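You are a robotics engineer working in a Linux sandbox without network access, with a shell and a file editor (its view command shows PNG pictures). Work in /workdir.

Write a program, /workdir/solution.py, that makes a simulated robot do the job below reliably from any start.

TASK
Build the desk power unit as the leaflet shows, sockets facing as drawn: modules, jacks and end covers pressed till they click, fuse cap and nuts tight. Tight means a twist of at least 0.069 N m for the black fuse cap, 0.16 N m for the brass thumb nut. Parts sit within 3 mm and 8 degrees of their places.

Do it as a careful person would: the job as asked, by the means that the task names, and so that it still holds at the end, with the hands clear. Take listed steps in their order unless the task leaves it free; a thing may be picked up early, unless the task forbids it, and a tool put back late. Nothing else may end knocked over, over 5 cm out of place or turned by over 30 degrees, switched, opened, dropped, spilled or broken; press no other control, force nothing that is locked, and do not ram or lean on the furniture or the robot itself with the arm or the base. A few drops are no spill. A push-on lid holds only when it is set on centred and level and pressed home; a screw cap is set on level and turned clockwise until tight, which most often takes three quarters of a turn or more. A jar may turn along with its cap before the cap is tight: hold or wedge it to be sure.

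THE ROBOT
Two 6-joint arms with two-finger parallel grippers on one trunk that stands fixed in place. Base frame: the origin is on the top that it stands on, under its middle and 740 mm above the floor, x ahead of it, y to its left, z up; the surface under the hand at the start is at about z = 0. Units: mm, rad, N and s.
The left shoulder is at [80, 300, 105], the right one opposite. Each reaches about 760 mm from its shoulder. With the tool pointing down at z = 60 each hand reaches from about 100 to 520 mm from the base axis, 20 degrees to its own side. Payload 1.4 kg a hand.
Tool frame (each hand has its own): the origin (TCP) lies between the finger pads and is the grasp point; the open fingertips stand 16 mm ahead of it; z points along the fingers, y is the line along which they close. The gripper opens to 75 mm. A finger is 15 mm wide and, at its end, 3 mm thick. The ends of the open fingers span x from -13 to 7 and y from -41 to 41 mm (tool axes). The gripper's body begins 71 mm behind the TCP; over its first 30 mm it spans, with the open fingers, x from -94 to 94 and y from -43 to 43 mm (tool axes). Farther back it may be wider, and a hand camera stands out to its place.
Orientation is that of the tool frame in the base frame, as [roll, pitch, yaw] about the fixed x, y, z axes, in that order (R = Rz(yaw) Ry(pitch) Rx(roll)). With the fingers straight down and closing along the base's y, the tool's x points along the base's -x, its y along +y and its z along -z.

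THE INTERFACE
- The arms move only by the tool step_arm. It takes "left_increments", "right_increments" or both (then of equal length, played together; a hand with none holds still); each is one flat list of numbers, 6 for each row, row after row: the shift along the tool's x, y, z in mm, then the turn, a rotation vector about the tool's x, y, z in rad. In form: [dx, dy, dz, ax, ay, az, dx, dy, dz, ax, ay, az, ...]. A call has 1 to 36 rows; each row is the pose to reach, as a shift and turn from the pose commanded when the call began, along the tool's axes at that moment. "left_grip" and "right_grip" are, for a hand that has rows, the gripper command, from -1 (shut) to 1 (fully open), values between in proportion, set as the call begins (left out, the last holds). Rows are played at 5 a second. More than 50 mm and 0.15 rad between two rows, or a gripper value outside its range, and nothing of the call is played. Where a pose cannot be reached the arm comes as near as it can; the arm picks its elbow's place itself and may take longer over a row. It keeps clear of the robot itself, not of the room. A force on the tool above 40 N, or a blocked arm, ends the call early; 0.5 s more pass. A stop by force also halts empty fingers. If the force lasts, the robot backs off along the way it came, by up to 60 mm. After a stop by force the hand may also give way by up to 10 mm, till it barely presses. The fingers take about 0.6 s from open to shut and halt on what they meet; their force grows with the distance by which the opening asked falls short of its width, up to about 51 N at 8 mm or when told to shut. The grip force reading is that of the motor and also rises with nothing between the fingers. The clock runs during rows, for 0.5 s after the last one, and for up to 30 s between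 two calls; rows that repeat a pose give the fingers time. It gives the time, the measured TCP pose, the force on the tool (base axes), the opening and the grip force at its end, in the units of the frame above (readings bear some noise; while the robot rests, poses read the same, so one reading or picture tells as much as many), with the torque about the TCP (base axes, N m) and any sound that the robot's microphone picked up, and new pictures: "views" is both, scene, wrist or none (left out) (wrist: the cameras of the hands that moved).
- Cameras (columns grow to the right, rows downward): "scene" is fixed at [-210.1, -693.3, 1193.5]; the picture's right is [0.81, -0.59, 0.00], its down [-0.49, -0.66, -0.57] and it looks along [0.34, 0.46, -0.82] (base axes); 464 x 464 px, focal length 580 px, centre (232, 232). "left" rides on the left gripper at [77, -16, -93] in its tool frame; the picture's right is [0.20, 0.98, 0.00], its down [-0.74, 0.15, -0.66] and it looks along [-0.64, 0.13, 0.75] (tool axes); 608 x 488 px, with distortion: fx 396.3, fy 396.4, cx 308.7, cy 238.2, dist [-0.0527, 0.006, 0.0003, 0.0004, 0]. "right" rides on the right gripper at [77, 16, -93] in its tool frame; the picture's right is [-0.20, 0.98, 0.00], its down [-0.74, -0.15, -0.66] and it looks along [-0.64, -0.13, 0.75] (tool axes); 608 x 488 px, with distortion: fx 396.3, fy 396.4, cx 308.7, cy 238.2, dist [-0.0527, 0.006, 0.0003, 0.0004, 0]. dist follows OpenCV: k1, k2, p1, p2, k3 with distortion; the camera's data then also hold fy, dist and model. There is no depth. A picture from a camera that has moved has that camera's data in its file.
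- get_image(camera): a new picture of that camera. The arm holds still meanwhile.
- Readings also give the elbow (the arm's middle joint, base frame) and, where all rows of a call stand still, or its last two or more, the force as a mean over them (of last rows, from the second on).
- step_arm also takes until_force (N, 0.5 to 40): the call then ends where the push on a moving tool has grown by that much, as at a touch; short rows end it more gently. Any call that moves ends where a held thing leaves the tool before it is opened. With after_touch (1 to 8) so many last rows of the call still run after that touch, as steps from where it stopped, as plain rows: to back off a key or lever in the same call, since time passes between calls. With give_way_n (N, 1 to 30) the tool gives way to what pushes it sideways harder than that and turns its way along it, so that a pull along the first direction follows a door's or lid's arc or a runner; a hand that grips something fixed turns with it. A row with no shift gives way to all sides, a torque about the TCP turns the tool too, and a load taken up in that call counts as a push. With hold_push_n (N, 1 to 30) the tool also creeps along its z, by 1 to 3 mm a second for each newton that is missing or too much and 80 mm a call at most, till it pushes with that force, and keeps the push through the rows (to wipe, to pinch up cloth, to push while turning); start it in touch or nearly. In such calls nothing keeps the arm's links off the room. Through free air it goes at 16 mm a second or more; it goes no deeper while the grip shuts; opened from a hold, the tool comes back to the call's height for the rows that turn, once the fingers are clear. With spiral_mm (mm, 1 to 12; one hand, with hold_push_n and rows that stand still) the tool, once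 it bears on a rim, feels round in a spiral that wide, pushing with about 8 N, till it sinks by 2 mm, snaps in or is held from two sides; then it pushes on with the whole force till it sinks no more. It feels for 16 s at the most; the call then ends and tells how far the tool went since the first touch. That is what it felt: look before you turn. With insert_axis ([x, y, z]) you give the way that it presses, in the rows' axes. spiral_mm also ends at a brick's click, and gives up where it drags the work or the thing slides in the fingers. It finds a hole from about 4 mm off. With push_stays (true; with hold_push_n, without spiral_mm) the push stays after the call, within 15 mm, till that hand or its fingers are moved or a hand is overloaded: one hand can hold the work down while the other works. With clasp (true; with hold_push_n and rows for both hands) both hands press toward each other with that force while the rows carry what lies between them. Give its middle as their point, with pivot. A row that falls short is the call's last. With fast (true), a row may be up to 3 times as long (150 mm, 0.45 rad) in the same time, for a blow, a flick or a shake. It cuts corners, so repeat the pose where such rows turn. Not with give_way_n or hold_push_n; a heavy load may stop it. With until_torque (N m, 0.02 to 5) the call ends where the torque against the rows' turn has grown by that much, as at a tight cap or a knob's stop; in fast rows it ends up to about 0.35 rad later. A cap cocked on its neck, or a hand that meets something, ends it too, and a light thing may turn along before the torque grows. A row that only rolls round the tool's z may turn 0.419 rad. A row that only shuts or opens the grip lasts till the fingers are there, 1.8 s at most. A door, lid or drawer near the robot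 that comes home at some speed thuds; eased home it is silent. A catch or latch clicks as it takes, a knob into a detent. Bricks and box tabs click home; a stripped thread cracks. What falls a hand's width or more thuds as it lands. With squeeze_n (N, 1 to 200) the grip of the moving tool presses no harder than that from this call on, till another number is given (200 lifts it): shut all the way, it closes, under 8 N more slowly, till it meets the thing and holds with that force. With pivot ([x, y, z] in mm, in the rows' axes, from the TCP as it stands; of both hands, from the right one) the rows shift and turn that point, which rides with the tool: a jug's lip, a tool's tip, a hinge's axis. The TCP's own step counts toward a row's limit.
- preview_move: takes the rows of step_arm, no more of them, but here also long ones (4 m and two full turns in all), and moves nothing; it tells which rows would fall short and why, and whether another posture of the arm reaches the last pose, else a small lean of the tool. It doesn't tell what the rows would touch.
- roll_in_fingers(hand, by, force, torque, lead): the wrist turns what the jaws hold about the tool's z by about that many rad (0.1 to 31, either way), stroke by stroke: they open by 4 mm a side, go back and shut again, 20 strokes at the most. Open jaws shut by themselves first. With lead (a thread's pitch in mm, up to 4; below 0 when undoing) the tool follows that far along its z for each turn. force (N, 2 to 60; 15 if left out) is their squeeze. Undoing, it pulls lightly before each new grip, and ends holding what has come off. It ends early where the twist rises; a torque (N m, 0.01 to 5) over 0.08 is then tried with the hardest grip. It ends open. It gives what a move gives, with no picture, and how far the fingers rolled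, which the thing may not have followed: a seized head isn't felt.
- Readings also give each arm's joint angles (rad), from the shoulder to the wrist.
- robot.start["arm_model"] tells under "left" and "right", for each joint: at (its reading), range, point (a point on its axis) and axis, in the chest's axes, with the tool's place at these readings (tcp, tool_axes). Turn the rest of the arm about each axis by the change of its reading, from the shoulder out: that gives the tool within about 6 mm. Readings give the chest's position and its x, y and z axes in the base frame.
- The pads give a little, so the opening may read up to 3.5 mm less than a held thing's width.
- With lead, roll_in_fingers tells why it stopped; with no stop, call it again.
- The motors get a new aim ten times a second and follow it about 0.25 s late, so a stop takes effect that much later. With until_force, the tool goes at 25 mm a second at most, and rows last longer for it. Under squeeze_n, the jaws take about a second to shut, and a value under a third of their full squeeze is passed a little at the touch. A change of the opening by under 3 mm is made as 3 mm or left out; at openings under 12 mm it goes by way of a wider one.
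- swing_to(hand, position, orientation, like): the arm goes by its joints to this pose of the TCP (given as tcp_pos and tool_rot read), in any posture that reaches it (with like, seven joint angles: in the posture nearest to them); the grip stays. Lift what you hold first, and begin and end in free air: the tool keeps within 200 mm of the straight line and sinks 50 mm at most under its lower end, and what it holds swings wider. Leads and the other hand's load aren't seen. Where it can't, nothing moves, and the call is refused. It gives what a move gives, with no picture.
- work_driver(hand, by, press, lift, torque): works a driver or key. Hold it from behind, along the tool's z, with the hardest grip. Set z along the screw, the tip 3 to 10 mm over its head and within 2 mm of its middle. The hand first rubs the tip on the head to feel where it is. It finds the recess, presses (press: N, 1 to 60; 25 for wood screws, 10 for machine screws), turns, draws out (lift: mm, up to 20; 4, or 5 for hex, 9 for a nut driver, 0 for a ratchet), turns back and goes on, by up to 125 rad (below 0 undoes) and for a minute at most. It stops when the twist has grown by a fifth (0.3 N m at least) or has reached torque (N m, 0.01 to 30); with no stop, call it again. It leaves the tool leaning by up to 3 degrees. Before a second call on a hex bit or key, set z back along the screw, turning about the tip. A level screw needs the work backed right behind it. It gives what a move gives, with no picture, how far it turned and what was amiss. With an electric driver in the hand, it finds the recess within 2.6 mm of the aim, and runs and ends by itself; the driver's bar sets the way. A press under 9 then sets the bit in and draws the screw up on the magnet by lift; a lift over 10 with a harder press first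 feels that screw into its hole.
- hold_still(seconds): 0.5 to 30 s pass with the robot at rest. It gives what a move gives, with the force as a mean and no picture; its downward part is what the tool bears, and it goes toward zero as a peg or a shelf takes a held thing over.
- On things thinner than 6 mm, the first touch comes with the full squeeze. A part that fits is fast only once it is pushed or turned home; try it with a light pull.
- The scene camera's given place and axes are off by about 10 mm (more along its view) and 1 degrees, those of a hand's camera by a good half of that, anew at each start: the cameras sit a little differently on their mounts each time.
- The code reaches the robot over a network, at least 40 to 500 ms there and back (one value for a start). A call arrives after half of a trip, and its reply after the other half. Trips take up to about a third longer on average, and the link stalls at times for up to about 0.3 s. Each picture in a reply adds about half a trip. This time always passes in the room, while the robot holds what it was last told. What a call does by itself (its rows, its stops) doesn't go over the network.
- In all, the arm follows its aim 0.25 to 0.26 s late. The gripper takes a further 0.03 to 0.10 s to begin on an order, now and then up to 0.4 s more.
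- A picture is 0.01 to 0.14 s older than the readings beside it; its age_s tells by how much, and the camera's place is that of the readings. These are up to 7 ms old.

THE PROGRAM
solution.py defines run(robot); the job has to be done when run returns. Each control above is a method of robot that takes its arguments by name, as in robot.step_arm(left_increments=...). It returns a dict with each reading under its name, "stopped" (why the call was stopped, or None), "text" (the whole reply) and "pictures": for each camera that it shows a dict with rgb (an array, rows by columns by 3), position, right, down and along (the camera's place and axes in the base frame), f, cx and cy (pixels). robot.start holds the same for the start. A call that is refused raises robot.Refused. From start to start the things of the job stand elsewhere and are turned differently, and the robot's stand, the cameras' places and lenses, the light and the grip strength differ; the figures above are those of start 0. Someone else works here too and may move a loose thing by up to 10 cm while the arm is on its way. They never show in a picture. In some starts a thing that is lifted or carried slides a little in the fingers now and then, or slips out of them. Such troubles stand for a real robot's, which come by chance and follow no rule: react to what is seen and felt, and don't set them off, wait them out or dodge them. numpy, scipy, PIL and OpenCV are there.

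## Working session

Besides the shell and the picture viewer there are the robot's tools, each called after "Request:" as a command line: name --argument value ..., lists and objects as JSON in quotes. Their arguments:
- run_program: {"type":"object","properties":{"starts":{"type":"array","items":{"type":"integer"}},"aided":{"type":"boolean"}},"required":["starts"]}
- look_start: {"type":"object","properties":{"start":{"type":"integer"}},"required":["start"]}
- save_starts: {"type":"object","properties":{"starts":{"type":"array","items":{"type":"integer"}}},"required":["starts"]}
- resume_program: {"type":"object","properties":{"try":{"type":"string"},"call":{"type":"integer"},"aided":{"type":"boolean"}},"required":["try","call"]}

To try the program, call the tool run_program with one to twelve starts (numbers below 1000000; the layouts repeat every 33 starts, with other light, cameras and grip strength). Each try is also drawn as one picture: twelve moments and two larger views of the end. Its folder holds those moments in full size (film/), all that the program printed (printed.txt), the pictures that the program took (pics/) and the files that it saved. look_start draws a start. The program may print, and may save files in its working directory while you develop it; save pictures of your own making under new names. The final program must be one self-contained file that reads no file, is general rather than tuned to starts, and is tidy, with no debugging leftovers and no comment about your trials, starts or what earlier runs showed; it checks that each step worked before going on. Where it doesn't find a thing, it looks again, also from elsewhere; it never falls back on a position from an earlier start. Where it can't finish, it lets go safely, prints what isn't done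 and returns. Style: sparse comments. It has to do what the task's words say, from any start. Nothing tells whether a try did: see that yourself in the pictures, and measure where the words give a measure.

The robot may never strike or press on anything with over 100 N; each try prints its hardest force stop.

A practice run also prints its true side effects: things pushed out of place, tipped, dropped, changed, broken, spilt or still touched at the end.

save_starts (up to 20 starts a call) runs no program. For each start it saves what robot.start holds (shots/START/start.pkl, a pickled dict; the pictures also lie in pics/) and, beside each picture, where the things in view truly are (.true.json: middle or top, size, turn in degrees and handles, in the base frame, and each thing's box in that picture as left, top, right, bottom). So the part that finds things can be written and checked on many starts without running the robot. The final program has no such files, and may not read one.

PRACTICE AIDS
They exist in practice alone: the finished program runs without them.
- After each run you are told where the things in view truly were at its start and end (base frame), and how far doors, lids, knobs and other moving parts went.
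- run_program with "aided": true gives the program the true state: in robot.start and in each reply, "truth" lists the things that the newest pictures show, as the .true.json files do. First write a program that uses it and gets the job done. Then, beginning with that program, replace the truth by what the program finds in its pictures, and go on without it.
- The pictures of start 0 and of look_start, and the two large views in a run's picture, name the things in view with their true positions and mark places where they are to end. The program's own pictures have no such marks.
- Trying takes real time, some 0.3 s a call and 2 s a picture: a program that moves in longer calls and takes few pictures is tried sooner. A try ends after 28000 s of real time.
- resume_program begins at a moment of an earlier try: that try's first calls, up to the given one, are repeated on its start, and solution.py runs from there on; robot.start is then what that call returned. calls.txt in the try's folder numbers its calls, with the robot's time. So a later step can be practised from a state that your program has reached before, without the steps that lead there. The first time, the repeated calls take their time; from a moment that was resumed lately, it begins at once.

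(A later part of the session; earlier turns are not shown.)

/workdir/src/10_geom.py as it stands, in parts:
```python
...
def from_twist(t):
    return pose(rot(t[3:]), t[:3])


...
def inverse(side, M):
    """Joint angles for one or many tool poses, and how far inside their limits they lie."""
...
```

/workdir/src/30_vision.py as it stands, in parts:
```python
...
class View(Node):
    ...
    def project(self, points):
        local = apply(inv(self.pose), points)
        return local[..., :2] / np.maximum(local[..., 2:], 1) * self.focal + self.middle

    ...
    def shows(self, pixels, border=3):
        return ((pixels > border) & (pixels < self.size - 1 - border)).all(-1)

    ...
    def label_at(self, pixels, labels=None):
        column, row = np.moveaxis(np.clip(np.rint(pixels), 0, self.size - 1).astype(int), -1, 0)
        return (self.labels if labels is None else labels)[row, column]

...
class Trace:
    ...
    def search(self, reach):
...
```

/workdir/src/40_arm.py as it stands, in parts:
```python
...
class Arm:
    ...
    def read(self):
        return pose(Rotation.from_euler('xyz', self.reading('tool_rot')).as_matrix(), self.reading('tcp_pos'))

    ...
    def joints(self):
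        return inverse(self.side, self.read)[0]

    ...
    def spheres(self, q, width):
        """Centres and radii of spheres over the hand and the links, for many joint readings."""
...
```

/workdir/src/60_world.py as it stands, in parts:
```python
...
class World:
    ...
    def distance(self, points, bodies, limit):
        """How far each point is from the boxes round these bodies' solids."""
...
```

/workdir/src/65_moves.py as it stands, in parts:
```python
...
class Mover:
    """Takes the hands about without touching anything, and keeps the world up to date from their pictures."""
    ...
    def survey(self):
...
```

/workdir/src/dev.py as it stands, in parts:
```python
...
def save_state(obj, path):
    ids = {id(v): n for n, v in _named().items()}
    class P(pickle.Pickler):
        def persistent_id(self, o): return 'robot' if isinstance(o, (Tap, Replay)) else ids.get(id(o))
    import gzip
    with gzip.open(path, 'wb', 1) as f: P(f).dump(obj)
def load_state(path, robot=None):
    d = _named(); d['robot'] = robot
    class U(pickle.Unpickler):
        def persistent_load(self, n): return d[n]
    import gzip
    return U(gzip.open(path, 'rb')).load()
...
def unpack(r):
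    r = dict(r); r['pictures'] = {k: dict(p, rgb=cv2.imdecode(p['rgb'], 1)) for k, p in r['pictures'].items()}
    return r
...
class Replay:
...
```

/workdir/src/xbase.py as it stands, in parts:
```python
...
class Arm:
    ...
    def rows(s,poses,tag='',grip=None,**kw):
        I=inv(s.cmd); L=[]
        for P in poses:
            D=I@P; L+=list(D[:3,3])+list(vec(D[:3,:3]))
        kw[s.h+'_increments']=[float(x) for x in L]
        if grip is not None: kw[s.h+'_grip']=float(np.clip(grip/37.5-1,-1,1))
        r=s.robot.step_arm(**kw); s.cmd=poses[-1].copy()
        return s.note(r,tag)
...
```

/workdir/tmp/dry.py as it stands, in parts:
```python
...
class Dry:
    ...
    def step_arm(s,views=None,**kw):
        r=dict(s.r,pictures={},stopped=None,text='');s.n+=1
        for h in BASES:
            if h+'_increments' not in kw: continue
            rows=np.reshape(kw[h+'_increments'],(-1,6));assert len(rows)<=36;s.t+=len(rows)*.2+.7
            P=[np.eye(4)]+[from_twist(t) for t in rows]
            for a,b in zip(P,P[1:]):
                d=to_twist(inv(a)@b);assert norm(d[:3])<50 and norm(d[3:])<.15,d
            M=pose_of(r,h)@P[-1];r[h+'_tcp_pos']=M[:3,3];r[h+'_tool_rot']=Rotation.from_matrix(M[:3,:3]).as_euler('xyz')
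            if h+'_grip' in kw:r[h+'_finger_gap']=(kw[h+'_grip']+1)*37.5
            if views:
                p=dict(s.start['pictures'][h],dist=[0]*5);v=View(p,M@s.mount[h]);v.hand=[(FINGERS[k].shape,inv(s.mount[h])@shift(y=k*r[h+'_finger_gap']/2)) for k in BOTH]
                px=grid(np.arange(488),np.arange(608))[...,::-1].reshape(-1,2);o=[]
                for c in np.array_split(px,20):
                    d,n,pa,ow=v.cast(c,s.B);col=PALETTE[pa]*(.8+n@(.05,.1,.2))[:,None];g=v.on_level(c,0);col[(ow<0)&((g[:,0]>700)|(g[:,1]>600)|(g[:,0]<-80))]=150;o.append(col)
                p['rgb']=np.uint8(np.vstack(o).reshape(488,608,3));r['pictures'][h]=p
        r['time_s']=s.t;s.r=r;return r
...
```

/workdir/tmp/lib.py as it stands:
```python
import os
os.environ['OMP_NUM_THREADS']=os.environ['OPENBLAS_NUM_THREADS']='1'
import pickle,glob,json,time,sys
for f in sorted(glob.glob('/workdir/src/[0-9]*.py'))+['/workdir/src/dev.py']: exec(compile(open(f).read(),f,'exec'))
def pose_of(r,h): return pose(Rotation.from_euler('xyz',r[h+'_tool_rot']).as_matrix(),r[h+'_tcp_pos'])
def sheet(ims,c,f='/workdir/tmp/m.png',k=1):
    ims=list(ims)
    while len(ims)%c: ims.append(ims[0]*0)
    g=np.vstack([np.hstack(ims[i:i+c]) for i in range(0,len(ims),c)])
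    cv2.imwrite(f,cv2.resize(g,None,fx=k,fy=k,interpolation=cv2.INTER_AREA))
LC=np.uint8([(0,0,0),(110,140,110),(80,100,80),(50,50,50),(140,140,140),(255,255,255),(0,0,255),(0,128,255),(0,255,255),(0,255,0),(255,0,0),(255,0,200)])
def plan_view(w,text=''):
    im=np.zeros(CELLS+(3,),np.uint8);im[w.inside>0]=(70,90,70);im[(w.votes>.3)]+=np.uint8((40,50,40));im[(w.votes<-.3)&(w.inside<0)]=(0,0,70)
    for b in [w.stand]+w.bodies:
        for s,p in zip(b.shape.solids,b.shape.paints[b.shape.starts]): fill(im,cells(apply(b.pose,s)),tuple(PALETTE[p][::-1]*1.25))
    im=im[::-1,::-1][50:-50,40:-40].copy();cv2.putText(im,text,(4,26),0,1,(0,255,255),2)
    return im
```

Request:
run_program --starts '[0,1,2,3,4,5,7,11,14,16,18,19]'

```text
start 0: the program ran to its end; ended at 155 s after 39 calls; force stops 0; side effects: none; picture: runs/009_start0/film.png
truly, at the start (base frame, mm): cartridge fuse middle [472.0, -238.0, 21.0], turned -91.0 degrees; fascia frame middle [376.0, 0.0, 9.0], turned -91.0 degrees; black switch module middle [479.0, 264.0, 11.0], turned -90.0 degrees; white socket module middle [253.0, 318.0, 20.0], turned -103.0 degrees; white socket module middle [358.0, 303.0, 20.0], turned -104.0 degrees; white socket module middle [345.0, 383.0, 20.0], turned -95.0 degrees; red socket module middle [474.0, 52.0, 20.0], turned -62.0 degrees; grey charger module middle [289.0, 504.0, 11.0], turned 1.0 degrees; black data module middle [315.0, -392.0, 20.0], turned -72.0 degrees; blue number module middle [624.0, -284.0, 11.0], turned 178.0 degrees; blue data jack middle [291.0, -300.0, 7.0], turned -26.0 degrees; green data jack middle [236.0, -412.0, 7.0], turned 172.0 degrees; orange data jack middle [419.0, -474.0, 7.0], turned 120.0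 degrees; purple data jack middle [387.0, -279.0, 7.0], turned 28.0 degrees; black fuse cap middle [476.0, -430.0, 10.0], turned -59.0 degrees; brass thumb nut middle [546.0, -319.0, 7.0], turned -98.0 degrees
truly, at the end (base frame, mm): cartridge fuse middle [472.0, -238.0, 21.0], turned -91.0 degrees; fascia frame middle [376.0, 0.0, 9.0], turned -91.0 degrees; black switch module middle [479.0, 264.0, 11.0], turned -90.0 degrees; yellow fuse module middle [135.0, 414.0, 11.0], turned -166.0 degrees; white socket module middle [253.0, 318.0, 20.0], turned -103.0 degrees; white socket module middle [358.0, 303.0, 20.0], turned -104.0 degrees; white socket module middle [345.0, 383.0, 20.0], turned -95.0 degrees; red socket module middle [474.0, 52.0, 20.0], turned -62.0 degrees; grey charger module middle [289.0, 504.0, 11.0], turned 1.0 degrees; black data module middle [315.0, -392.0, 20.0], turned -72.0 degrees; blue number module middle [624.0, -284.0, 11.0], turned 178.0 degrees; blue data jack middle [291.0, -300.0, 7.0], turned -26.0 degrees; green data jack middle [236.0, -412.0, 7.0], turned 172.0 degrees; orange data jack middle [419.0, -474.0, 7.0], turned 120.0 degrees; purple data jack middle [387.0, -279.0, 7.0], turned 28.0 degrees; black fuse cap middle [476.0, -430.0, 10.0], turned -59.0 degrees
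   [35] left hand out of reach, approached as far as the arm can: row 2 (row 2: the arm would meet the other arm; short by 25.0 mm and 0.017 rad)
looking from elsewhere: the left hand fell short
views 30 [('fuse module', 1), ('white socket', 1)]
[-0.14 -0.07 -0.18 -1.79  0.46 -0.94]
[-0.19  0.05  0.17  0.42  0.21  2.24]
== checkpoint 39  t=155.1 cpu=26 mem=177

start 1: the program ran to its end; ended at 162 s after 38 calls; force stops 0; side effects: none; picture: runs/009_start1/film.png
truly, at the start (base frame, mm): cartridge fuse middle [428.0, -117.0, 21.0], turned -77.0 degrees; fascia frame middle [401.0, 157.0, 9.0], turned -94.0 degrees; black switch module middle [220.0, 154.0, 11.0], turned 168.0 degrees; yellow fuse module middle [163.0, 371.0, 23.0], turned -71.0 degrees; white socket module middle [188.0, 544.0, 20.0], turned -52.0 degrees; white socket module middle [397.0, 443.0, 20.0], turned -9.0 degrees; white socket module middle [311.0, 426.0, 20.0], turned -111.0 degrees; red socket module middle [487.0, 244.0, 20.0], turned -175.0 degrees; grey charger module middle [235.0, 620.0, 11.0], turned 163.0 degrees; black data module middle [86.0, -96.0, 20.0], turned 75.0 degrees; blue number module middle [489.0, -232.0, 11.0], turned 68.0 degrees; blue data jack middle [380.0, -267.0, 7.0], turned -100.0 degrees; green data jack middle [186.0, 37.0, 7.0], turned -42.0 degrees; orange data jack middle [298.0, -180.0, 7.0], turned -61.0 degrees; purple data jack middle [548.0, -148.0, 7.0], turned -20.0 degrees; black fuse cap middle [127.0, 46.0, 10.0], turned -74.0 degrees
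truly, at the end (base frame, mm): cartridge fuse middle [428.0, -117.0, 21.0], turned -77.0 degrees; fascia frame middle [401.0, 157.0, 9.0], turned -94.0 degrees; black switch module middle [220.0, 154.0, 11.0], turned 168.0 degrees; yellow fuse module middle [163.0, 371.0, 23.0], turned -71.0 degrees; white socket module middle [188.0, 544.0, 20.0], turned -52.0 degrees; white socket module middle [311.0, 426.0, 20.0], turned -111.0 degrees; red socket module middle [487.0, 244.0, 20.0], turned -175.0 degrees; grey charger module middle [235.0, 620.0, 11.0], turned 163.0 degrees; black data module middle [86.0, -96.0, 20.0], turned 75.0 degrees; blue number module middle [489.0, -232.0, 11.0], turned 68.0 degrees; blue data jack middle [380.0, -267.0, 7.0], turned -100.0 degrees; green data jack middle [186.0, 37.0, 7.0], turned -42.0 degrees; orange data jack middle [298.0, -180.0, 7.0], turned -61.0 degrees; purple data jack middle [548.0, -148.0, 7.0], turned -20.0 degrees; black fuse cap middle [127.0, 46.0, 10.0], turned -74.0 degrees; brass thumb nut middle [398.0, -183.0, 7.0], turned -127.0 degrees
looking from elsewhere: the right arm has no free way
looking from elsewhere: the right arm has no free way
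views 30 [('red socket', 1), ('fuse cap', -1)]
[ 0.31  0.21 -0.4   0.5  -1.59  6.42]
[ 0.12  0.27  0.03  2.5  -1.49  1.59]
== checkpoint 38  t=162.4 cpu=28 mem=176

start 2: the program ran to its end; ended at 167 s after 38 calls; force stops 0; side effects: none; picture: runs/009_start2/film.png
truly, at the start (base frame, mm): cartridge fuse middle [444.0, -178.0, 21.0], turned -97.0 degrees; fascia frame middle [368.0, 42.0, 9.0], turned -91.0 degrees; black switch module middle [568.0, 368.0, 11.0], turned -107.0 degrees; yellow fuse module middle [154.0, 289.0, 23.0], turned -70.0 degrees; white socket module middle [184.0, 432.0, 20.0], turned -93.0 degrees; white socket module middle [392.0, 343.0, 20.0], turned -93.0 degrees; white socket module middle [337.0, 410.0, 20.0], turned -111.0 degrees; red socket module middle [474.0, 222.0, 20.0], turned -64.0 degrees; grey charger module middle [413.0, 581.0, 11.0], turned 148.0 degrees; black data module middle [618.0, -379.0, 20.0], turned 155.0 degrees; blue number module middle [376.0, -267.0, 11.0], turned -87.0 degrees; green data jack middle [284.0, -293.0, 7.0], turned 112.0 degrees; orange data jack middle [518.0, -207.0, 7.0], turned 38.0 degrees; purple data jack middle [354.0, -423.0, 7.0], turned 96.0 degrees; black fuse cap middle [444.0, -343.0, 10.0], turned -98.0 degrees; brass thumb nut middle [183.0, -13.0, 7.0], turned 130.0 degrees
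truly, at the end (base frame, mm): fascia frame middle [368.0, 42.0, 9.0], turned -91.0 degrees; black switch module middle [568.0, 368.0, 11.0], turned -107.0 degrees; yellow fuse module middle [154.0, 289.0, 23.0], turned -70.0 degrees; red socket module middle [474.0, 222.0, 20.0], turned -64.0 degrees; grey charger module middle [413.0, 581.0, 11.0], turned 148.0 degrees; black data module middle [618.0, -379.0, 20.0], turned 155.0 degrees; blue number module middle [376.0, -267.0, 11.0], turned -87.0 degrees; blue data jack middle [262.0, -390.0, 7.0], turned 108.0 degrees; green data jack middle [284.0, -293.0, 7.0], turned 112.0 degrees; orange data jack middle [518.0, -207.0, 7.0], turned 38.0 degrees; purple data jack middle [354.0, -423.0, 7.0], turned 96.0 degrees; black fuse cap middle [444.0, -343.0, 10.0], turned -98.0 degrees; brass thumb nut middle [183.0, -13.0, 7.0], turned 130.0 degrees; brass thumb nut middle [476.0, -41.0, 7.0], turned -127.0 degrees; black end cover middle [476.0, 471.0, 9.0], turned -77.0 degrees; drilled wooden block middle [444.0, -178.0, 8.0], turned -97.0 degrees
views 30 []
[-0.14  0.25  0.13 -0.39  1.49  1.39]
[ 0.14 -0.41 -0.37  2.72 -0.39 -2.05]
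== checkpoint 38  t=166.5 cpu=31 mem=179

start 3: the program ran to its end; ended at 156 s after 38 calls; force stops 0; side effects: none; picture: runs/009_start3/film.png
truly, at the start (base frame, mm): cartridge fuse middle [537.0, -167.0, 21.0], turned -92.0 degrees; fascia frame middle [385.0, 60.0, 9.0], turned 88.0 degrees; black switch module middle [477.0, 169.0, 11.0], turned 136.0 degrees; yellow fuse module middle [203.0, 347.0, 23.0], turned -61.0 degrees; white socket module middle [146.0, 438.0, 20.0], turned -118.0 degrees; white socket module middle [363.0, 327.0, 20.0], turned -14.0 degrees; white socket module middle [340.0, 482.0, 20.0], turned -67.0 degrees; red socket module middle [530.0, 367.0, 20.0], turned -19.0 degrees; grey charger module middle [339.0, 597.0, 11.0], turned 116.0 degrees; black data module middle [320.0, -356.0, 20.0], turned 2.0 degrees; blue data jack middle [584.0, -263.0, 7.0], turned -150.0 degrees; green data jack middle [206.0, -197.0, 7.0], turned -109.0 degrees; orange data jack middle [468.0, -61.0, 7.0], turned -8.0 degrees; purple data jack middle [144.0, 73.0, 7.0], turned -16.0 degrees; black fuse cap middle [241.0, -263.0, 10.0], turned -135.0 degrees; brass thumb nut middle [411.0, -241.0, 7.0], turned -6.0 degrees
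truly, at the end (base frame, mm): fascia frame middle [385.0, 60.0, 9.0], turned 88.0 degrees; white socket module middle [146.0, 438.0, 20.0], turned -118.0 degrees; white socket module middle [363.0, 327.0, 20.0], turned -14.0 degrees; white socket module middle [340.0, 482.0, 20.0], turned -67.0 degrees; red socket module middle [530.0, 367.0, 20.0], turned -19.0 degrees; grey charger module middle [339.0, 597.0, 11.0], turned 116.0 degrees; black data module middle [320.0, -356.0, 20.0], turned 2.0 degrees; blue number module middle [153.0, -112.0, 11.0], turned -60.0 degrees; blue data jack middle [584.0, -263.0, 7.0], turned -150.0 degrees; green data jack middle [206.0, -197.0, 7.0], turned -109.0 degrees; orange data jack middle [468.0, -61.0, 7.0], turned -8.0 degrees; purple data jack middle [144.0, 73.0, 7.0], turned -16.0 degrees; black fuse cap middle [241.0, -263.0, 10.0], turned -135.0 degrees; brass thumb nut middle [411.0, -241.0, 7.0], turned -6.0 degrees; black end cover middle [313.0, 392.0, 20.0], turned -62.0 degrees; brass thumb nut middle [466.0, -384.0, 7.0], turned -38.0 degrees
views 30 [('white socket', 1)]
[ 0.26  0.31 -0.33  1.28 -1.18  2.43]
[-0.35 -0.52  0.09 -1.66  1.28 -2.01]
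== checkpoint 38  t=155.4 cpu=24 mem=175

start 4: the program ran to its end; ended at 166 s after 38 calls; force stops 0; side effects: none; picture: runs/009_start4/film.png
truly, at the start (base frame, mm): cartridge fuse middle [474.0, -132.0, 21.0], turned -83.0 degrees; fascia frame middle [381.0, 77.0, 9.0], turned -86.0 degrees; black switch module middle [171.0, 317.0, 11.0], turned -13.0 degrees; white socket module middle [307.0, 616.0, 20.0], turned -110.0 degrees; white socket module middle [456.0, 356.0, 20.0], turned -125.0 degrees; white socket module middle [309.0, 488.0, 20.0], turned 102.0 degrees; red socket module middle [554.0, 426.0, 20.0], turned 59.0 degrees; grey charger module middle [382.0, 647.0, 11.0], turned -145.0 degrees; black data module middle [143.0, -115.0, 20.0], turned 103.0 degrees; blue number module middle [527.0, -236.0, 11.0], turned -158.0 degrees; blue data jack middle [565.0, -303.0, 7.0], turned -174.0 degrees; green data jack middle [118.0, -24.0, 7.0], turned -127.0 degrees; orange data jack middle [170.0, -258.0, 7.0], turned -2.0 degrees; purple data jack middle [464.0, -28.0, 7.0], turned -118.0 degrees; brass thumb nut middle [467.0, 21.0, 7.0], turned -24.0 degrees; black end cover middle [443.0, 461.0, 9.0], turned -59.0 degrees
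truly, at the end (base frame, mm): fascia frame middle [381.0, 77.0, 9.0], turned -86.0 degrees; yellow fuse module middle [110.0, 502.0, 11.0], turned 151.0 degrees; white socket module middle [307.0, 616.0, 20.0], turned -110.0 degrees; white socket module middle [456.0, 356.0, 20.0], turned -125.0 degrees; white socket module middle [309.0, 488.0, 20.0], turned 102.0 degrees; red socket module middle [554.0, 426.0, 20.0], turned 59.0 degrees; black data module middle [143.0, -115.0, 20.0], turned 103.0 degrees; blue number module middle [527.0, -236.0, 11.0], turned -158.0 degrees; blue data jack middle [565.0, -303.0, 7.0], turned -174.0 degrees; orange data jack middle [170.0, -258.0, 7.0], turned -2.0 degrees; black fuse cap middle [168.0, -196.0, 10.0], turned -140.0 degrees; black end cover middle [443.0, 461.0, 9.0], turned -59.0 degrees; black end cover middle [471.0, 600.0, 9.0], turned -165.0 degrees; power unit housing middle [284.0, 148.0, 27.0], turned -90.0 degrees; green plug middle [310.0, -498.0, 6.0], turned -90.0 degrees; green patch lead middle [188.0, -515.0, 3.0]
views 30 []
[-0.28  0.6  -0.17 -2.97  2.01 -0.83]
[-0.08  0.06 -0.29  0.04  0.35 -2.57]
== checkpoint 38  t=166.3 cpu=23 mem=181

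start 5: the program ran to its end; ended at 156 s after 39 calls; force stops 0; side effects: none; picture: runs/009_start5/film.png
truly, at the start (base frame, mm): cartridge fuse middle [526.0, -274.0, 21.0], turned -106.0 degrees; fascia frame middle [454.0, 1.0, 9.0], turned 87.0 degrees; black switch module middle [194.0, 253.0, 22.0], turned -81.0 degrees; yellow fuse module middle [254.0, 328.0, 23.0], turned -78.0 degrees; white socket module middle [382.0, 270.0, 20.0], turned -71.0 degrees; white socket module middle [273.0, 424.0, 20.0], turned -79.0 degrees; red socket module middle [502.0, 274.0, 20.0], turned 21.0 degrees; grey charger module middle [324.0, 511.0, 11.0], turned -9.0 degrees; black data module middle [173.0, -107.0, 20.0], turned -66.0 degrees; blue number module middle [298.0, -288.0, 11.0], turned 155.0 degrees; blue data jack middle [232.0, -308.0, 7.0], turned -94.0 degrees; green data jack middle [383.0, -359.0, 7.0], turned -8.0 degrees; black fuse cap middle [279.0, -378.0, 10.0], turned -142.0 degrees; brass thumb nut middle [355.0, -55.0, 7.0], turned 110.0 degrees; black end cover middle [356.0, 413.0, 9.0], turned 180.0 degrees; brass thumb nut middle [520.0, -389.0, 7.0], turned -144.0 degrees
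truly, at the end (base frame, mm): cartridge fuse middle [526.0, -274.0, 21.0], turned -106.0 degrees; fascia frame middle [454.0, 1.0, 9.0], turned 87.0 degrees; black switch module middle [194.0, 253.0, 22.0], turned -81.0 degrees; yellow fuse module middle [254.0, 328.0, 23.0], turned -78.0 degrees; white socket module middle [200.0, 469.0, 20.0], turned -84.0 degrees; white socket module middle [382.0, 270.0, 20.0], turned -71.0 degrees; white socket module middle [273.0, 424.0, 20.0], turned -79.0 degrees; red socket module middle [502.0, 274.0, 20.0], turned 21.0 degrees; grey charger module middle [324.0, 511.0, 11.0], turned -9.0 degrees; black data module middle [173.0, -107.0, 20.0], turned -66.0 degrees; blue number module middle [298.0, -288.0, 11.0], turned 155.0 degrees; blue data jack middle [232.0, -308.0, 7.0], turned -94.0 degrees; green data jack middle [383.0, -359.0, 7.0], turned -8.0 degrees; orange data jack middle [223.0, -255.0, 7.0], turned 101.0 degrees; purple data jack middle [360.0, -167.0, 7.0], turned 38.0 degrees; black fuse cap middle [279.0, -378.0, 10.0], turned -142.0 degrees
looking from elsewhere: the right arm has no free way
views 30 []
[ 0.36  0.41 -0.79 -0.07 -1.26  0.57]
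[-0.67 -0.06 -0.02 -3.52  1.94 -1.47]
== checkpoint 39  t=156.0 cpu=26 mem=183

start 7: the program ran to its end; ended at 195 s after 41 calls; force stops 0; side effects: none; picture: runs/009_start7/film.png
truly, at the start (base frame, mm): cartridge fuse middle [495.0, -435.0, 21.0], turned -120.0 degrees; fascia frame middle [372.0, -187.0, 9.0], turned -92.0 degrees; black switch module middle [236.0, 180.0, 22.0], turned -103.0 degrees; yellow fuse module middle [189.0, 91.0, 23.0], turned -122.0 degrees; white socket module middle [148.0, 220.0, 20.0], turned -94.0 degrees; white socket module middle [336.0, 151.0, 20.0], turned -72.0 degrees; white socket module middle [358.0, 220.0, 20.0], turned -100.0 degrees; red socket module middle [413.0, 124.0, 20.0], turned -7.0 degrees; grey charger module middle [275.0, 264.0, 20.0], turned -118.0 degrees; black data module middle [109.0, -122.0, 20.0], turned -174.0 degrees; blue number module middle [266.0, -622.0, 11.0], turned -49.0 degrees; blue data jack middle [309.0, -550.0, 7.0], turned 161.0 degrees; green data jack middle [394.0, -602.0, 7.0], turned 172.0 degrees; orange data jack middle [243.0, -483.0, 7.0], turned 80.0 degrees; purple data jack middle [439.0, -540.0, 7.0], turned -162.0 degrees; black fuse cap middle [106.0, -489.0, 10.0], turned 115.0 degrees
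truly, at the end (base frame, mm): fascia frame middle [372.0, -187.0, 9.0], turned -92.0 degrees; black switch module middle [236.0, 180.0, 22.0], turned -103.0 degrees; yellow fuse module middle [189.0, 91.0, 23.0], turned -122.0 degrees; white socket module middle [148.0, 220.0, 20.0], turned -94.0 degrees; white socket module middle [336.0, 151.0, 20.0], turned -72.0 degrees; white socket module middle [358.0, 220.0, 20.0], turned -100.0 degrees; red socket module middle [413.0, 124.0, 20.0], turned -7.0 degrees; grey charger module middle [275.0, 264.0, 20.0], turned -118.0 degrees; black data module middle [109.0, -122.0, 20.0], turned -174.0 degrees; blue number module middle [266.0, -622.0, 11.0], turned -49.0 degrees; blue data jack middle [309.0, -550.0, 7.0], turned 161.0 degrees; green data jack middle [394.0, -602.0, 7.0], turned 172.0 degrees; orange data jack middle [243.0, -483.0, 7.0], turned 80.0 degrees; purple data jack middle [439.0, -540.0, 7.0], turned -162.0 degrees; black fuse cap middle [106.0, -489.0, 10.0], turned 115.0 degrees; black end cover middle [529.0, 176.0, 20.0], turned -116.0 degrees
   [31] right hand out of reach, approached as far as the arm can: row 27 (row 27: the arm would meet the robot's body; short by 21.0 mm and 0.122 rad)
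looking from elsewhere: the right hand fell short
   [37] right hand out of reach, approached as far as the arm can: row 31 (row 31: the arm would meet the robot's body; short by 13.0 mm and 0.052 rad)
   [38] right hand out of reach, approached as far as the arm can: row 22 (row 22: the arm would meet the other arm; short by 15.0 mm and 0.017 rad)
looking from elsewhere: the right hand fell short
views 30 []
[ 1.17  0.23 -0.19 -5.53 -3.75 -1.33]
[-0.18  0.09 -0.52 -0.44 -0.34  0.66]
== checkpoint 41  t=195.3 cpu=26 mem=178

start 11: the program ran to its end; ended at 153 s after 40 calls; force stops 0; side effects: none; picture: runs/009_start11/film.png
truly, at the start (base frame, mm): cartridge fuse middle [423.0, -176.0, 21.0], turned -93.0 degrees; fascia frame middle [379.0, 162.0, 9.0], turned -88.0 degrees; black switch module middle [182.0, 231.0, 11.0], turned -127.0 degrees; yellow fuse module middle [245.0, 518.0, 23.0], turned -102.0 degrees; white socket module middle [188.0, 445.0, 20.0], turned -125.0 degrees; white socket module middle [371.0, 426.0, 20.0], turned -74.0 degrees; white socket module middle [298.0, 433.0, 20.0], turned -89.0 degrees; red socket module middle [555.0, 457.0, 20.0], turned 127.0 degrees; grey charger module middle [334.0, 549.0, 11.0], turned -65.0 degrees; black data module middle [209.0, -192.0, 20.0], turned -52.0 degrees; blue number module middle [302.0, -279.0, 11.0], turned -104.0 degrees; blue data jack middle [70.0, 91.0, 7.0], turned -47.0 degrees; green data jack middle [476.0, -202.0, 7.0], turned -179.0 degrees; orange data jack middle [464.0, 37.0, 7.0], turned -38.0 degrees; purple data jack middle [513.0, -145.0, 7.0], turned -148.0 degrees; black fuse cap middle [404.0, -245.0, 10.0], turned 79.0 degrees
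truly, at the end (base frame, mm): fascia frame middle [379.0, 162.0, 9.0], turned -88.0 degrees; black switch module middle [182.0, 231.0, 11.0], turned -127.0 degrees; yellow fuse module middle [245.0, 518.0, 23.0], turned -102.0 degrees; white socket module middle [188.0, 445.0, 20.0], turned -125.0 degrees; white socket module middle [371.0, 426.0, 20.0], turned -74.0 degrees; white socket module middle [298.0, 433.0, 20.0], turned -89.0 degrees; red socket module middle [555.0, 457.0, 20.0], turned 127.0 degrees; grey charger module middle [334.0, 549.0, 11.0], turned -65.0 degrees; black data module middle [209.0, -192.0, 20.0], turned -52.0 degrees; blue number module middle [302.0, -279.0, 11.0], turned -104.0 degrees; blue data jack middle [70.0, 91.0, 7.0], turned -47.0 degrees; green data jack middle [476.0, -202.0, 7.0], turned -179.0 degrees; orange data jack middle [464.0, 37.0, 7.0], turned -38.0 degrees; black fuse cap middle [404.0, -245.0, 10.0], turned 79.0 degrees; brass thumb nut middle [396.0, -93.0, 7.0], turned 125.0 degrees; brass thumb nut middle [139.0, -295.0, 7.0], turned 48.0 degrees
   [35] left hand out of reach, approached as far as the arm can: row 2 (row 2: the arm would meet the robot's body; short by 14.0 mm and 0.105 rad)
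looking from elsewhere: the left hand fell short
views 30 [('white socket', 1), ('charger module', -1), ('fuse cap', -2)]
[-0.29 -0.74 -0.18 -1.07  1.19 -1.01]
[-0.5  -0.03  0.6  -1.09  1.19 -1.58]
== checkpoint 40  t=152.5 cpu=25 mem=176

start 14: the program ran to its end; ended at 61 s after 19 calls; force stops 0; side effects: none; picture: runs/009_start14/film.png
truly, at the start (base frame, mm): fascia frame middle [385.0, -210.0, 9.0], turned -92.0 degrees; black switch module middle [453.0, 94.0, 11.0], turned 77.0 degrees; yellow fuse module middle [198.0, 95.0, 23.0], turned -59.0 degrees; white socket module middle [184.0, 167.0, 20.0], turned -119.0 degrees; white socket module middle [340.0, 133.0, 20.0], turned -149.0 degrees; white socket module middle [261.0, 271.0, 20.0], turned -87.0 degrees; red socket module middle [465.0, -188.0, 20.0], turned -81.0 degrees; grey charger module middle [330.0, 238.0, 11.0], turned -101.0 degrees; black data module middle [180.0, -243.0, 20.0], turned 110.0 degrees; blue number module middle [271.0, -468.0, 11.0], turned 131.0 degrees; blue data jack middle [650.0, -448.0, 7.0], turned 53.0 degrees; green data jack middle [458.0, -296.0, 7.0], turned -127.0 degrees; orange data jack middle [149.0, -486.0, 7.0], turned -106.0 degrees; purple data jack middle [200.0, -490.0, 7.0], turned -42.0 degrees; black fuse cap middle [306.0, -591.0, 10.0], turned -140.0 degrees; brass thumb nut middle [107.0, -505.0, 7.0], turned 172.0 degrees
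truly, at the end (base frame, mm): cartridge fuse middle [511.0, -439.0, 21.0], turned -103.0 degrees; fascia frame middle [385.0, -210.0, 9.0], turned -92.0 degrees; white socket module middle [184.0, 167.0, 20.0], turned -119.0 degrees; white socket module middle [340.0, 133.0, 20.0], turned -149.0 degrees; white socket module middle [261.0, 271.0, 20.0], turned -87.0 degrees; red socket module middle [465.0, -188.0, 20.0], turned -81.0 degrees; grey charger module middle [330.0, 238.0, 11.0], turned -101.0 degrees; black data module middle [180.0, -243.0, 20.0], turned 110.0 degrees; blue number module middle [271.0, -468.0, 11.0], turned 131.0 degrees; blue data jack middle [650.0, -448.0, 7.0], turned 53.0 degrees; green data jack middle [458.0, -296.0, 7.0], turned -127.0 degrees; orange data jack middle [149.0, -486.0, 7.0], turned -106.0 degrees; purple data jack middle [200.0, -490.0, 7.0], turned -42.0 degrees; black fuse cap middle [306.0, -591.0, 10.0], turned -140.0 degrees; brass thumb nut middle [107.0, -505.0, 7.0], turned 172.0 degrees; black end cover middle [536.0, 129.0, 20.0], turned -116.0 degrees
Traceback (most recent call last):
  File "solution.py", line 1415, in run
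    views = m.survey()
  File "solution.py", line 1300, in survey
    world, views = self.world, self.get_bearings()
                               ~~~~~~~~~~~~~~~~~^^
  File "solution.py", line 1279, in get_bearings
    self.park(arm)
    ~~~~~~~~~^^^^^
  File "solution.py", line 1222, in park
    self.travel(arm, tool)
    ~~~~~~~~~~~^^^^^^^^^^^
  File "solution.py", line 1214, in travel
    rows = paced(forward(arm.side, self.way(arm, inverse(arm.side, goal)[0])))
                                   ~~~~~~~~^^^^^^^^^^^^^^^^^^^^^^^^^^^^^^^^^
  File "solution.py", line 1208, in way
    raise Failed(f'the {arm.side} arm has no free way')
<run_path>.Failed: the right arm has no free way
== checkpoint 19  t=60.4 cpu=3 mem=138

start 16: the program ran to its end; ended at 161 s after 39 calls; force stops 0; side effects: none; picture: runs/009_start16/film.png
truly, at the start (base frame, mm): cartridge fuse middle [421.0, -139.0, 21.0], turned -92.0 degrees; fascia frame middle [394.0, 136.0, 9.0], turned -89.0 degrees; black switch module middle [525.0, 477.0, 11.0], turned -15.0 degrees; yellow fuse module middle [189.0, 437.0, 23.0], turned -97.0 degrees; white socket module middle [130.0, 533.0, 20.0], turned -125.0 degrees; white socket module middle [255.0, 435.0, 20.0], turned 178.0 degrees; white socket module middle [343.0, 511.0, 20.0], turned -95.0 degrees; red socket module middle [331.0, 429.0, 20.0], turned -62.0 degrees; grey charger module middle [303.0, 641.0, 20.0], turned -108.0 degrees; black data module middle [503.0, -332.0, 20.0], turned 66.0 degrees; blue number module middle [362.0, -309.0, 11.0], turned -153.0 degrees; blue data jack middle [158.0, 119.0, 7.0], turned -72.0 degrees; green data jack middle [282.0, -132.0, 7.0], turned 27.0 degrees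; orange data jack middle [97.0, 23.0, 7.0], turned -132.0 degrees; black end cover middle [412.0, 408.0, 20.0], turned -80.0 degrees; brass thumb nut middle [347.0, -150.0, 7.0], turned 79.0 degrees
truly, at the end (base frame, mm): cartridge fuse middle [421.0, -139.0, 21.0], turned -92.0 degrees; fascia frame middle [394.0, 136.0, 9.0], turned -89.0 degrees; black switch module middle [525.0, 477.0, 11.0], turned -15.0 degrees; yellow fuse module middle [189.0, 437.0, 23.0], turned -97.0 degrees; white socket module middle [130.0, 533.0, 20.0], turned -125.0 degrees; white socket module middle [255.0, 435.0, 20.0], turned 178.0 degrees; white socket module middle [343.0, 511.0, 20.0], turned -95.0 degrees; red socket module middle [331.0, 429.0, 20.0], turned -62.0 degrees; grey charger module middle [303.0, 641.0, 20.0], turned -108.0 degrees; black data module middle [503.0, -332.0, 20.0], turned 66.0 degrees; blue number module middle [362.0, -309.0, 11.0], turned -153.0 degrees; green data jack middle [282.0, -132.0, 7.0], turned 27.0 degrees; black fuse cap middle [554.0, -202.0, 10.0], turned 27.0 degrees; black end cover middle [412.0, 408.0, 20.0], turned -80.0 degrees; brass thumb nut middle [347.0, -150.0, 7.0], turned 79.0 degrees; black end cover middle [469.0, 587.0, 9.0], turned -26.0 degrees
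views 30 []
[ 0.06  0.03 -0.17 -2.8  -0.36  0.92]
[-0.05 -0.07 -0.54  1.46 -0.79  1.29]
== checkpoint 39  t=161.2 cpu=27 mem=183

start 18: the program ran to its end; ended at 161 s after 38 calls; force stops 0; side effects: none; picture: runs/009_start18/film.png
truly, at the start (base frame, mm): cartridge fuse middle [459.0, -430.0, 21.0], turned -95.0 degrees; fascia frame middle [403.0, -148.0, 9.0], turned -87.0 degrees; black switch module middle [128.0, -15.0, 11.0], turned 117.0 degrees; yellow fuse module middle [287.0, 195.0, 23.0], turned -93.0 degrees; white socket module middle [253.0, 265.0, 20.0], turned -61.0 degrees; white socket module middle [235.0, 139.0, 20.0], turned -85.0 degrees; white socket module middle [364.0, 135.0, 20.0], turned -120.0 degrees; grey charger module middle [275.0, 385.0, 11.0], turned -50.0 degrees; black data module middle [232.0, -471.0, 20.0], turned -96.0 degrees; blue number module middle [601.0, -425.0, 11.0], turned 92.0 degrees; blue data jack middle [82.0, -467.0, 7.0], turned 97.0 degrees; green data jack middle [144.0, -454.0, 7.0], turned 8.0 degrees; orange data jack middle [488.0, -330.0, 7.0], turned -130.0 degrees; purple data jack middle [120.0, -363.0, 7.0], turned -144.0 degrees; black fuse cap middle [364.0, -504.0, 10.0], turned -101.0 degrees; brass thumb nut middle [551.0, -609.0, 7.0], turned -26.0 degrees
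truly, at the end (base frame, mm): fascia frame middle [403.0, -148.0, 9.0], turned -87.0 degrees; black switch module middle [128.0, -15.0, 11.0], turned 117.0 degrees; yellow fuse module middle [287.0, 195.0, 23.0], turned -93.0 degrees; white socket module middle [253.0, 265.0, 20.0], turned -61.0 degrees; white socket module middle [235.0, 139.0, 20.0], turned -85.0 degrees; white socket module middle [364.0, 135.0, 20.0], turned -120.0 degrees; red socket module middle [493.0, -54.0, 20.0], turned 13.0 degrees; grey charger module middle [275.0, 385.0, 11.0], turned -50.0 degrees; black data module middle [232.0, -471.0, 20.0], turned -96.0 degrees; blue number module middle [601.0, -425.0, 11.0], turned 92.0 degrees; blue data jack middle [82.0, -467.0, 7.0], turned 97.0 degrees; green data jack middle [144.0, -454.0, 7.0], turned 8.0 degrees; orange data jack middle [488.0, -330.0, 7.0], turned -130.0 degrees; purple data jack middle [120.0, -363.0, 7.0], turned -144.0 degrees; black fuse cap middle [364.0, -504.0, 10.0], turned -101.0 degrees; brass thumb nut middle [551.0, -609.0, 7.0], turned -26.0 degrees
views 30 []
[ 0.15  0.08 -0.37 -2.68 -0.83  4.96]
[-0.11  0.31 -0.2  -0.61 -0.58  1.59]
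== checkpoint 38  t=161.0 cpu=28 mem=175

start 19: the program ran to its end; ended at 149 s after 38 calls; force stops 0; side effects: none; picture: runs/009_start19/film.png
truly, at the start (base frame, mm): cartridge fuse middle [442.0, -303.0, 21.0], turned -120.0 degrees; fascia frame middle [368.0, -134.0, 9.0], turned -90.0 degrees; black switch module middle [176.0, 37.0, 11.0], turned -175.0 degrees; yellow fuse module middle [270.0, 248.0, 23.0], turned -121.0 degrees; white socket module middle [240.0, 330.0, 20.0], turned -95.0 degrees; white socket module middle [322.0, 180.0, 20.0], turned -119.0 degrees; white socket module middle [353.0, 277.0, 20.0], turned -104.0 degrees; red socket module middle [438.0, 174.0, 20.0], turned 22.0 degrees; grey charger module middle [475.0, 419.0, 11.0], turned -41.0 degrees; black data module middle [244.0, -466.0, 20.0], turned -72.0 degrees; blue number module middle [344.0, -498.0, 11.0], turned -59.0 degrees; blue data jack middle [337.0, -424.0, 7.0], turned -23.0 degrees; green data jack middle [486.0, -82.0, 7.0], turned 85.0 degrees; orange data jack middle [340.0, -644.0, 7.0], turned 113.0 degrees; purple data jack middle [476.0, -176.0, 7.0], turned -120.0 degrees; black fuse cap middle [468.0, -461.0, 10.0], turned 119.0 degrees
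truly, at the end (base frame, mm): cartridge fuse middle [442.0, -303.0, 21.0], turned -120.0 degrees; fascia frame middle [368.0, -134.0, 9.0], turned -90.0 degrees; black switch module middle [176.0, 37.0, 11.0], turned -175.0 degrees; yellow fuse module middle [270.0, 248.0, 23.0], turned -121.0 degrees; white socket module middle [240.0, 330.0, 20.0], turned -95.0 degrees; white socket module middle [322.0, 180.0, 20.0], turned -119.0 degrees; white socket module middle [353.0, 277.0, 20.0], turned -104.0 degrees; red socket module middle [438.0, 174.0, 20.0], turned 22.0 degrees; grey charger module middle [475.0, 419.0, 11.0], turned -41.0 degrees; black data module middle [244.0, -466.0, 20.0], turned -72.0 degrees; blue number module middle [344.0, -498.0, 11.0], turned -59.0 degrees; blue data jack middle [337.0, -424.0, 7.0], turned -23.0 degrees; green data jack middle [486.0, -82.0, 7.0], turned 85.0 degrees; orange data jack middle [340.0, -644.0, 7.0], turned 113.0 degrees; purple data jack middle [476.0, -176.0, 7.0], turned -120.0 degrees; black fuse cap middle [468.0, -461.0, 10.0], turned 119.0 degrees
views 30 []
[ 0.33  0.61  0.06  2.75 -1.87 -4.34]
[-0.29  0.28  0.02  1.05  1.19  1.13]
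== checkpoint 38  t=149.2 cpu=26 mem=178
```

```bash
cd /workdir && cat > tmp/maps.py <<'E'
exec(open('tmp/lib.py').read())
ims=[]
for d in sorted(glob.glob(f'runs/{sys.argv[1]}_start*'),key=lambda d:int(d.split('start')[1])):
    f=sorted(glob.glob(d+'/ck_*'),key=lambda f:int(f.split('_')[-1][:-4]))[0]
    m=load_state(f);ims.append(plan_view(m.world,d.split('start')[1]))
sheet(ims,4,k=.55)
E
python tmp/maps.py 009
```

```text
(no output)
```

View /workdir/tmp/m.png

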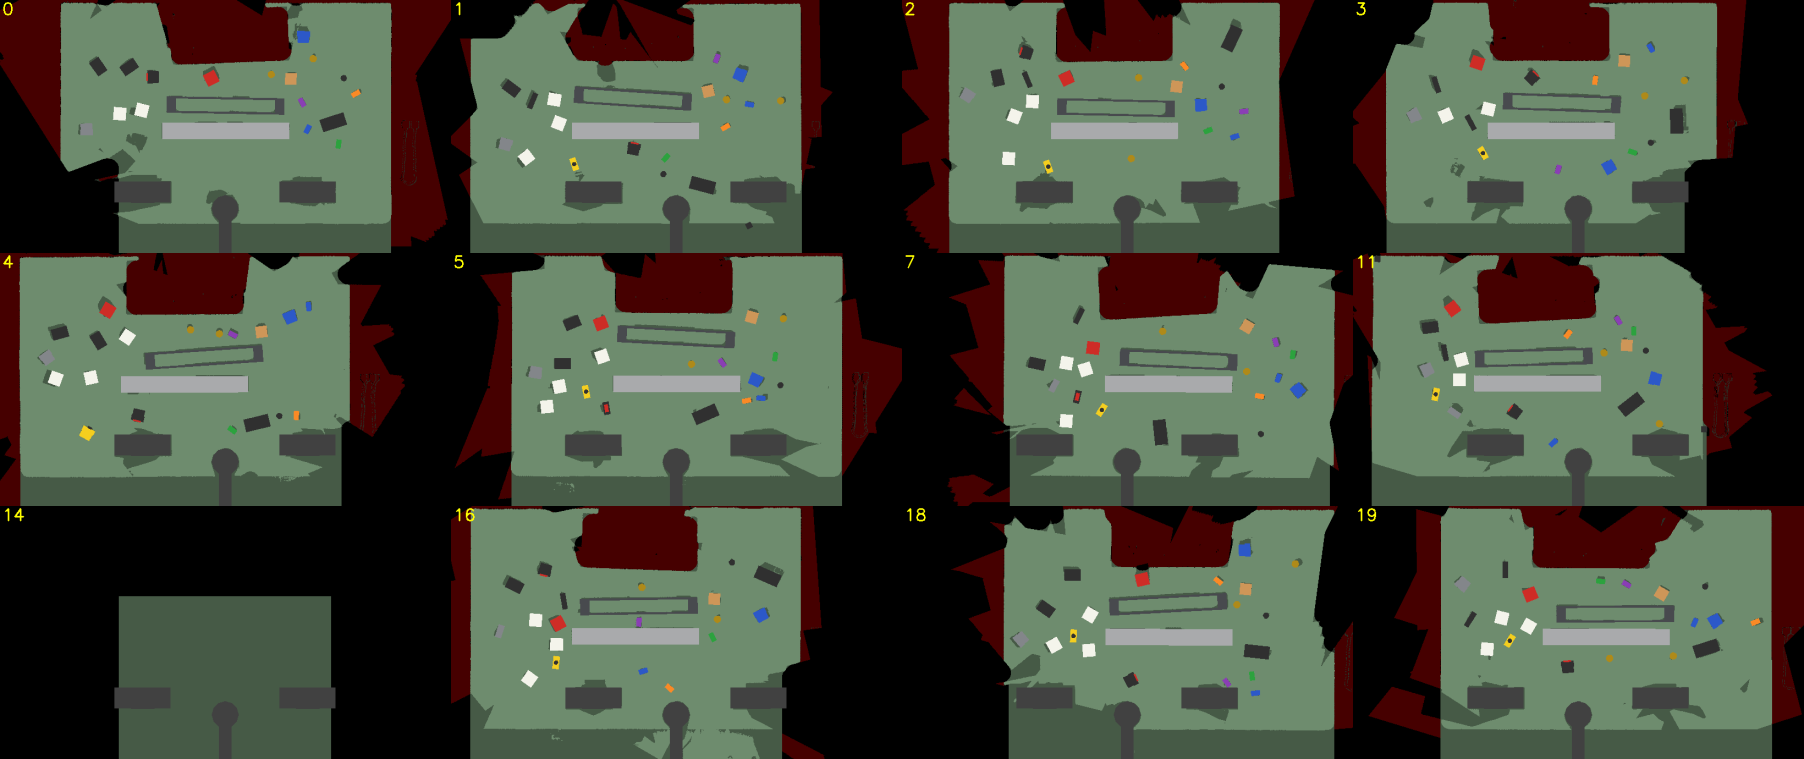

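```bash
cd /workdir && cat > tmp/q1.py <<'E'
exec(open('tmp/lib.py').read())
for s,n,h in((0,35,0),(7,31,1),(7,37,1),(7,38,1),(11,35,0)):
    R=Replay(f'runs/009_start{s}');m=Mover(R);a=m.rig.arms[h];o=m.rig.arms[1-h]
    m.rig.reply=unpack(R.L[n-1][3]);M0=a.read;rows=np.reshape(R.L[n][2][a.side+'_increments'],(-1,6));k=int(re.search(r'row (\d+)',R.L[n][3]['text']).group(1))
    print(s,n,k,len(rows),a.joints,'other',o.joints)
    for i in sorted({max(k-2,0),k-1,min(k+2,len(rows)-1),len(rows)-1}):
        M=M0@from_twist(rows[i]);q=inverse(a.side,M)[0];P,r=a.spheres(q[None],75);Q,u=o.spheres(o.joints[None],75)
        d=m.world.distance(P[0],[m.world.stand],200)-r;d[r>45]=999;D=cdist(P[0],Q[0])-r[:,None]-u
        print('  ',i+1,q,M[:3,3],'stand',d.min().round(),P[0,d.argmin()],r[d.argmin()],'other',D.min().round(),np.unravel_index(D.argmin(),D.shape),len(r))
    m.rig.reply=unpack(R.L[n][3]);print('   end',a.joints)
ims=[]
for s,p in((0,(253,318)),(0,(135,414)),(3,(146,438)),(1,(487,244)),(11,(188,445))):
    if p!=(135,414):
      m=Mover(Replay(f'runs/009_start{s}'));V=m.survey();save_state((m,V),f'tmp/sv{s}.pkl')
    row=[]
    for i,v in enumerate(V):
        c=v.project((*p,20))
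        if v.shows(c) and v.label_at(c):
            f=lambda im:cv2.resize(cv2.getRectSubPix(im,(130,130),tuple(map(float,c.round())))[::-1,::-1],(170,170))
            im=np.hstack([f(v.rgb[...,::-1].copy()),f(LC[v.labels])]);cv2.putText(im,f'{s} {i}',(3,14),0,.5,(0,255,255));row.append(im)
    ims+=(row+[np.zeros((170,340,3),np.uint8)]*5)[:5]
sheet(ims,5)
E
python tmp/q1.py
```

```text
0 35 2 11 [-1.6   0.52  0.97  1.33 -0.11  1.34] other [ 0.38  0.16  1.61  1.29 -0.57  1.64]
   1 [-1.55  0.52  0.99  1.32 -0.14  1.29] [   6.4  -152.65  184.06] stand 36.0 [-56.79 -79.33 278.21] 21.0 other 30.0 (np.int64(160), np.int64(193)) 199
   2 [-1.44  0.52  1.03  1.31 -0.2   1.2 ] [  46.61 -149.9   173.59] stand 35.0 [-14.09 -78.04 270.47] 21.0 other 24.0 (np.int64(51), np.int64(192)) 199
   5 [-1.11  0.53  1.16  1.25 -0.38  0.93] [ 163.78 -118.64  145.25] stand 74.0 [111.35 -46.23 246.45] 21.0 other 59.0 (np.int64(160), np.int64(164)) 199
   11 [-1.21  0.6   1.12  1.34 -0.61  1.39] [  88.89 -145.01  160.  ] stand 64.0 [  84.91 -194.32  159.94] 0.0 other 45.0 (np.int64(63), np.int64(192)) 199
   end [-1.5   0.52  1.01  1.32 -0.16  1.27]
7 31 27 30 [ 0.83 -0.51  2.21  1.39  0.73 -0.94] other [-0.44  0.21  1.68  1.26  0.92 -1.69]
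   26 [ 1.81  0.41  1.61  0.58 -0.8   1.43] [ 99.02 170.85 155.84] stand 33.0 [-36.4   98.8  230.88] 44.0 other 37.0 (np.int64(37), np.int64(192)) 199
   27 [ 1.86  0.45  1.58  0.54 -0.87  1.54] [ 80.14 184.16 161.42] stand 37.0 [ 75.93 231.01 175.99] 0.0 other 26.0 (np.int64(3), np.int64(192)) 199
   30 [ 1.91  0.5   1.55  0.5  -0.95  1.66] [ 57.67 196.4  166.95] stand 33.0 [ 48.61 243.25 179.11] 0.0 other 28.0 (np.int64(3), np.int64(192)) 199
   end [ 1.82  0.41  1.6   0.58 -0.8   1.44]
7 37 31 32 [ 1.15  0.6   1.46  0.77  1.   -1.57] other [-0.44  0.21  1.68  1.26  0.92 -1.69]
   30 [ 1.88  0.45  1.3   1.05 -0.58  1.43] [ 48.89 160.18 176.99] stand 26.0 [-62.84  92.02 286.67] 44.0 other 50.0 (np.int64(3), np.int64(192)) 199
   31 [ 1.9   0.46  1.29  1.06 -0.59  1.45] [ 38.32 162.45 178.24] stand 25.0 [-72.77  90.8  286.35] 44.0 other 55.0 (np.int64(3), np.int64(192)) 199
   32 [ 1.9   0.46  1.29  1.06 -0.59  1.45] [ 38.32 162.45 178.24] stand 25.0 [-72.77  90.8  286.35] 44.0 other 55.0 (np.int64(3), np.int64(192)) 199
   end [ 1.87  0.45  1.3   1.06 -0.58  1.41]
7 38 22 23 [ 1.87  0.45  1.3   1.06 -0.58  1.41] other [-0.44  0.21  1.68  1.26  0.92 -1.69]
   21 [ 0.87  0.52  1.26  1.03 -0.52  1.91] [460.67  -8.42 161.73] stand 156.0 [358.01  22.23 239.7 ] 44.0 other 48.0 (np.int64(191), np.int64(191)) 199
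   22 [ 0.88  0.56  1.23  1.03 -0.51  1.91] [462.8   -0.04 150.54] stand 156.0 [361.3   29.9  230.29] 44.0 other 40.0 (np.int64(191), np.int64(191)) 199
   23 [ 0.88  0.56  1.23  1.03 -0.51  1.91] [462.8   -0.04 150.54] stand 156.0 [361.3   29.9  230.29] 44.0 other 40.0 (np.int64(191), np.int64(191)) 199
   end [ 0.87  0.53  1.23  1.05 -0.53  1.92]
11 35 2 9 [-1.83  0.36  1.52  0.93  0.42 -1.27] other [ 0.42  0.54  0.97  1.35 -0.33  1.7 ]
   1 [-1.84  0.37  1.5   0.93  0.47 -1.31] [  56.21 -140.13  140.26] stand 13.0 [-43.26 -79.08 264.91] 44.0 other 76.0 (np.int64(117), np.int64(192)) 199
   2 [-1.86  0.4   1.47  0.92  0.55 -1.39] [  55.63 -150.99  151.39] stand 18.0 [-52.65 -83.51 264.9 ] 44.0 other 67.0 (np.int64(83), np.int64(192)) 199
   5 [-1.92  0.47  1.37  0.91  0.8  -1.65] [  45.4  -179.31  188.74] stand 29.0 [-82.68 -95.19 264.11] 44.0 other 59.0 (np.int64(83), np.int64(192)) 199
   9 [-1.96  0.52  1.3   0.89  0.98 -1.83] [  30.97 -193.98  216.21] stand 36.0 [-104.83 -101.57  262.89] 44.0 other 70.0 (np.int64(82), np.int64(192)) 199
   end [-1.84  0.38  1.49  0.93  0.47 -1.32]
looking from elsewhere: the left hand fell short
looking from elsewhere: the right arm has no free way
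looking from elsewhere: the right arm has no free way
looking from elsewhere: the left hand fell short
```

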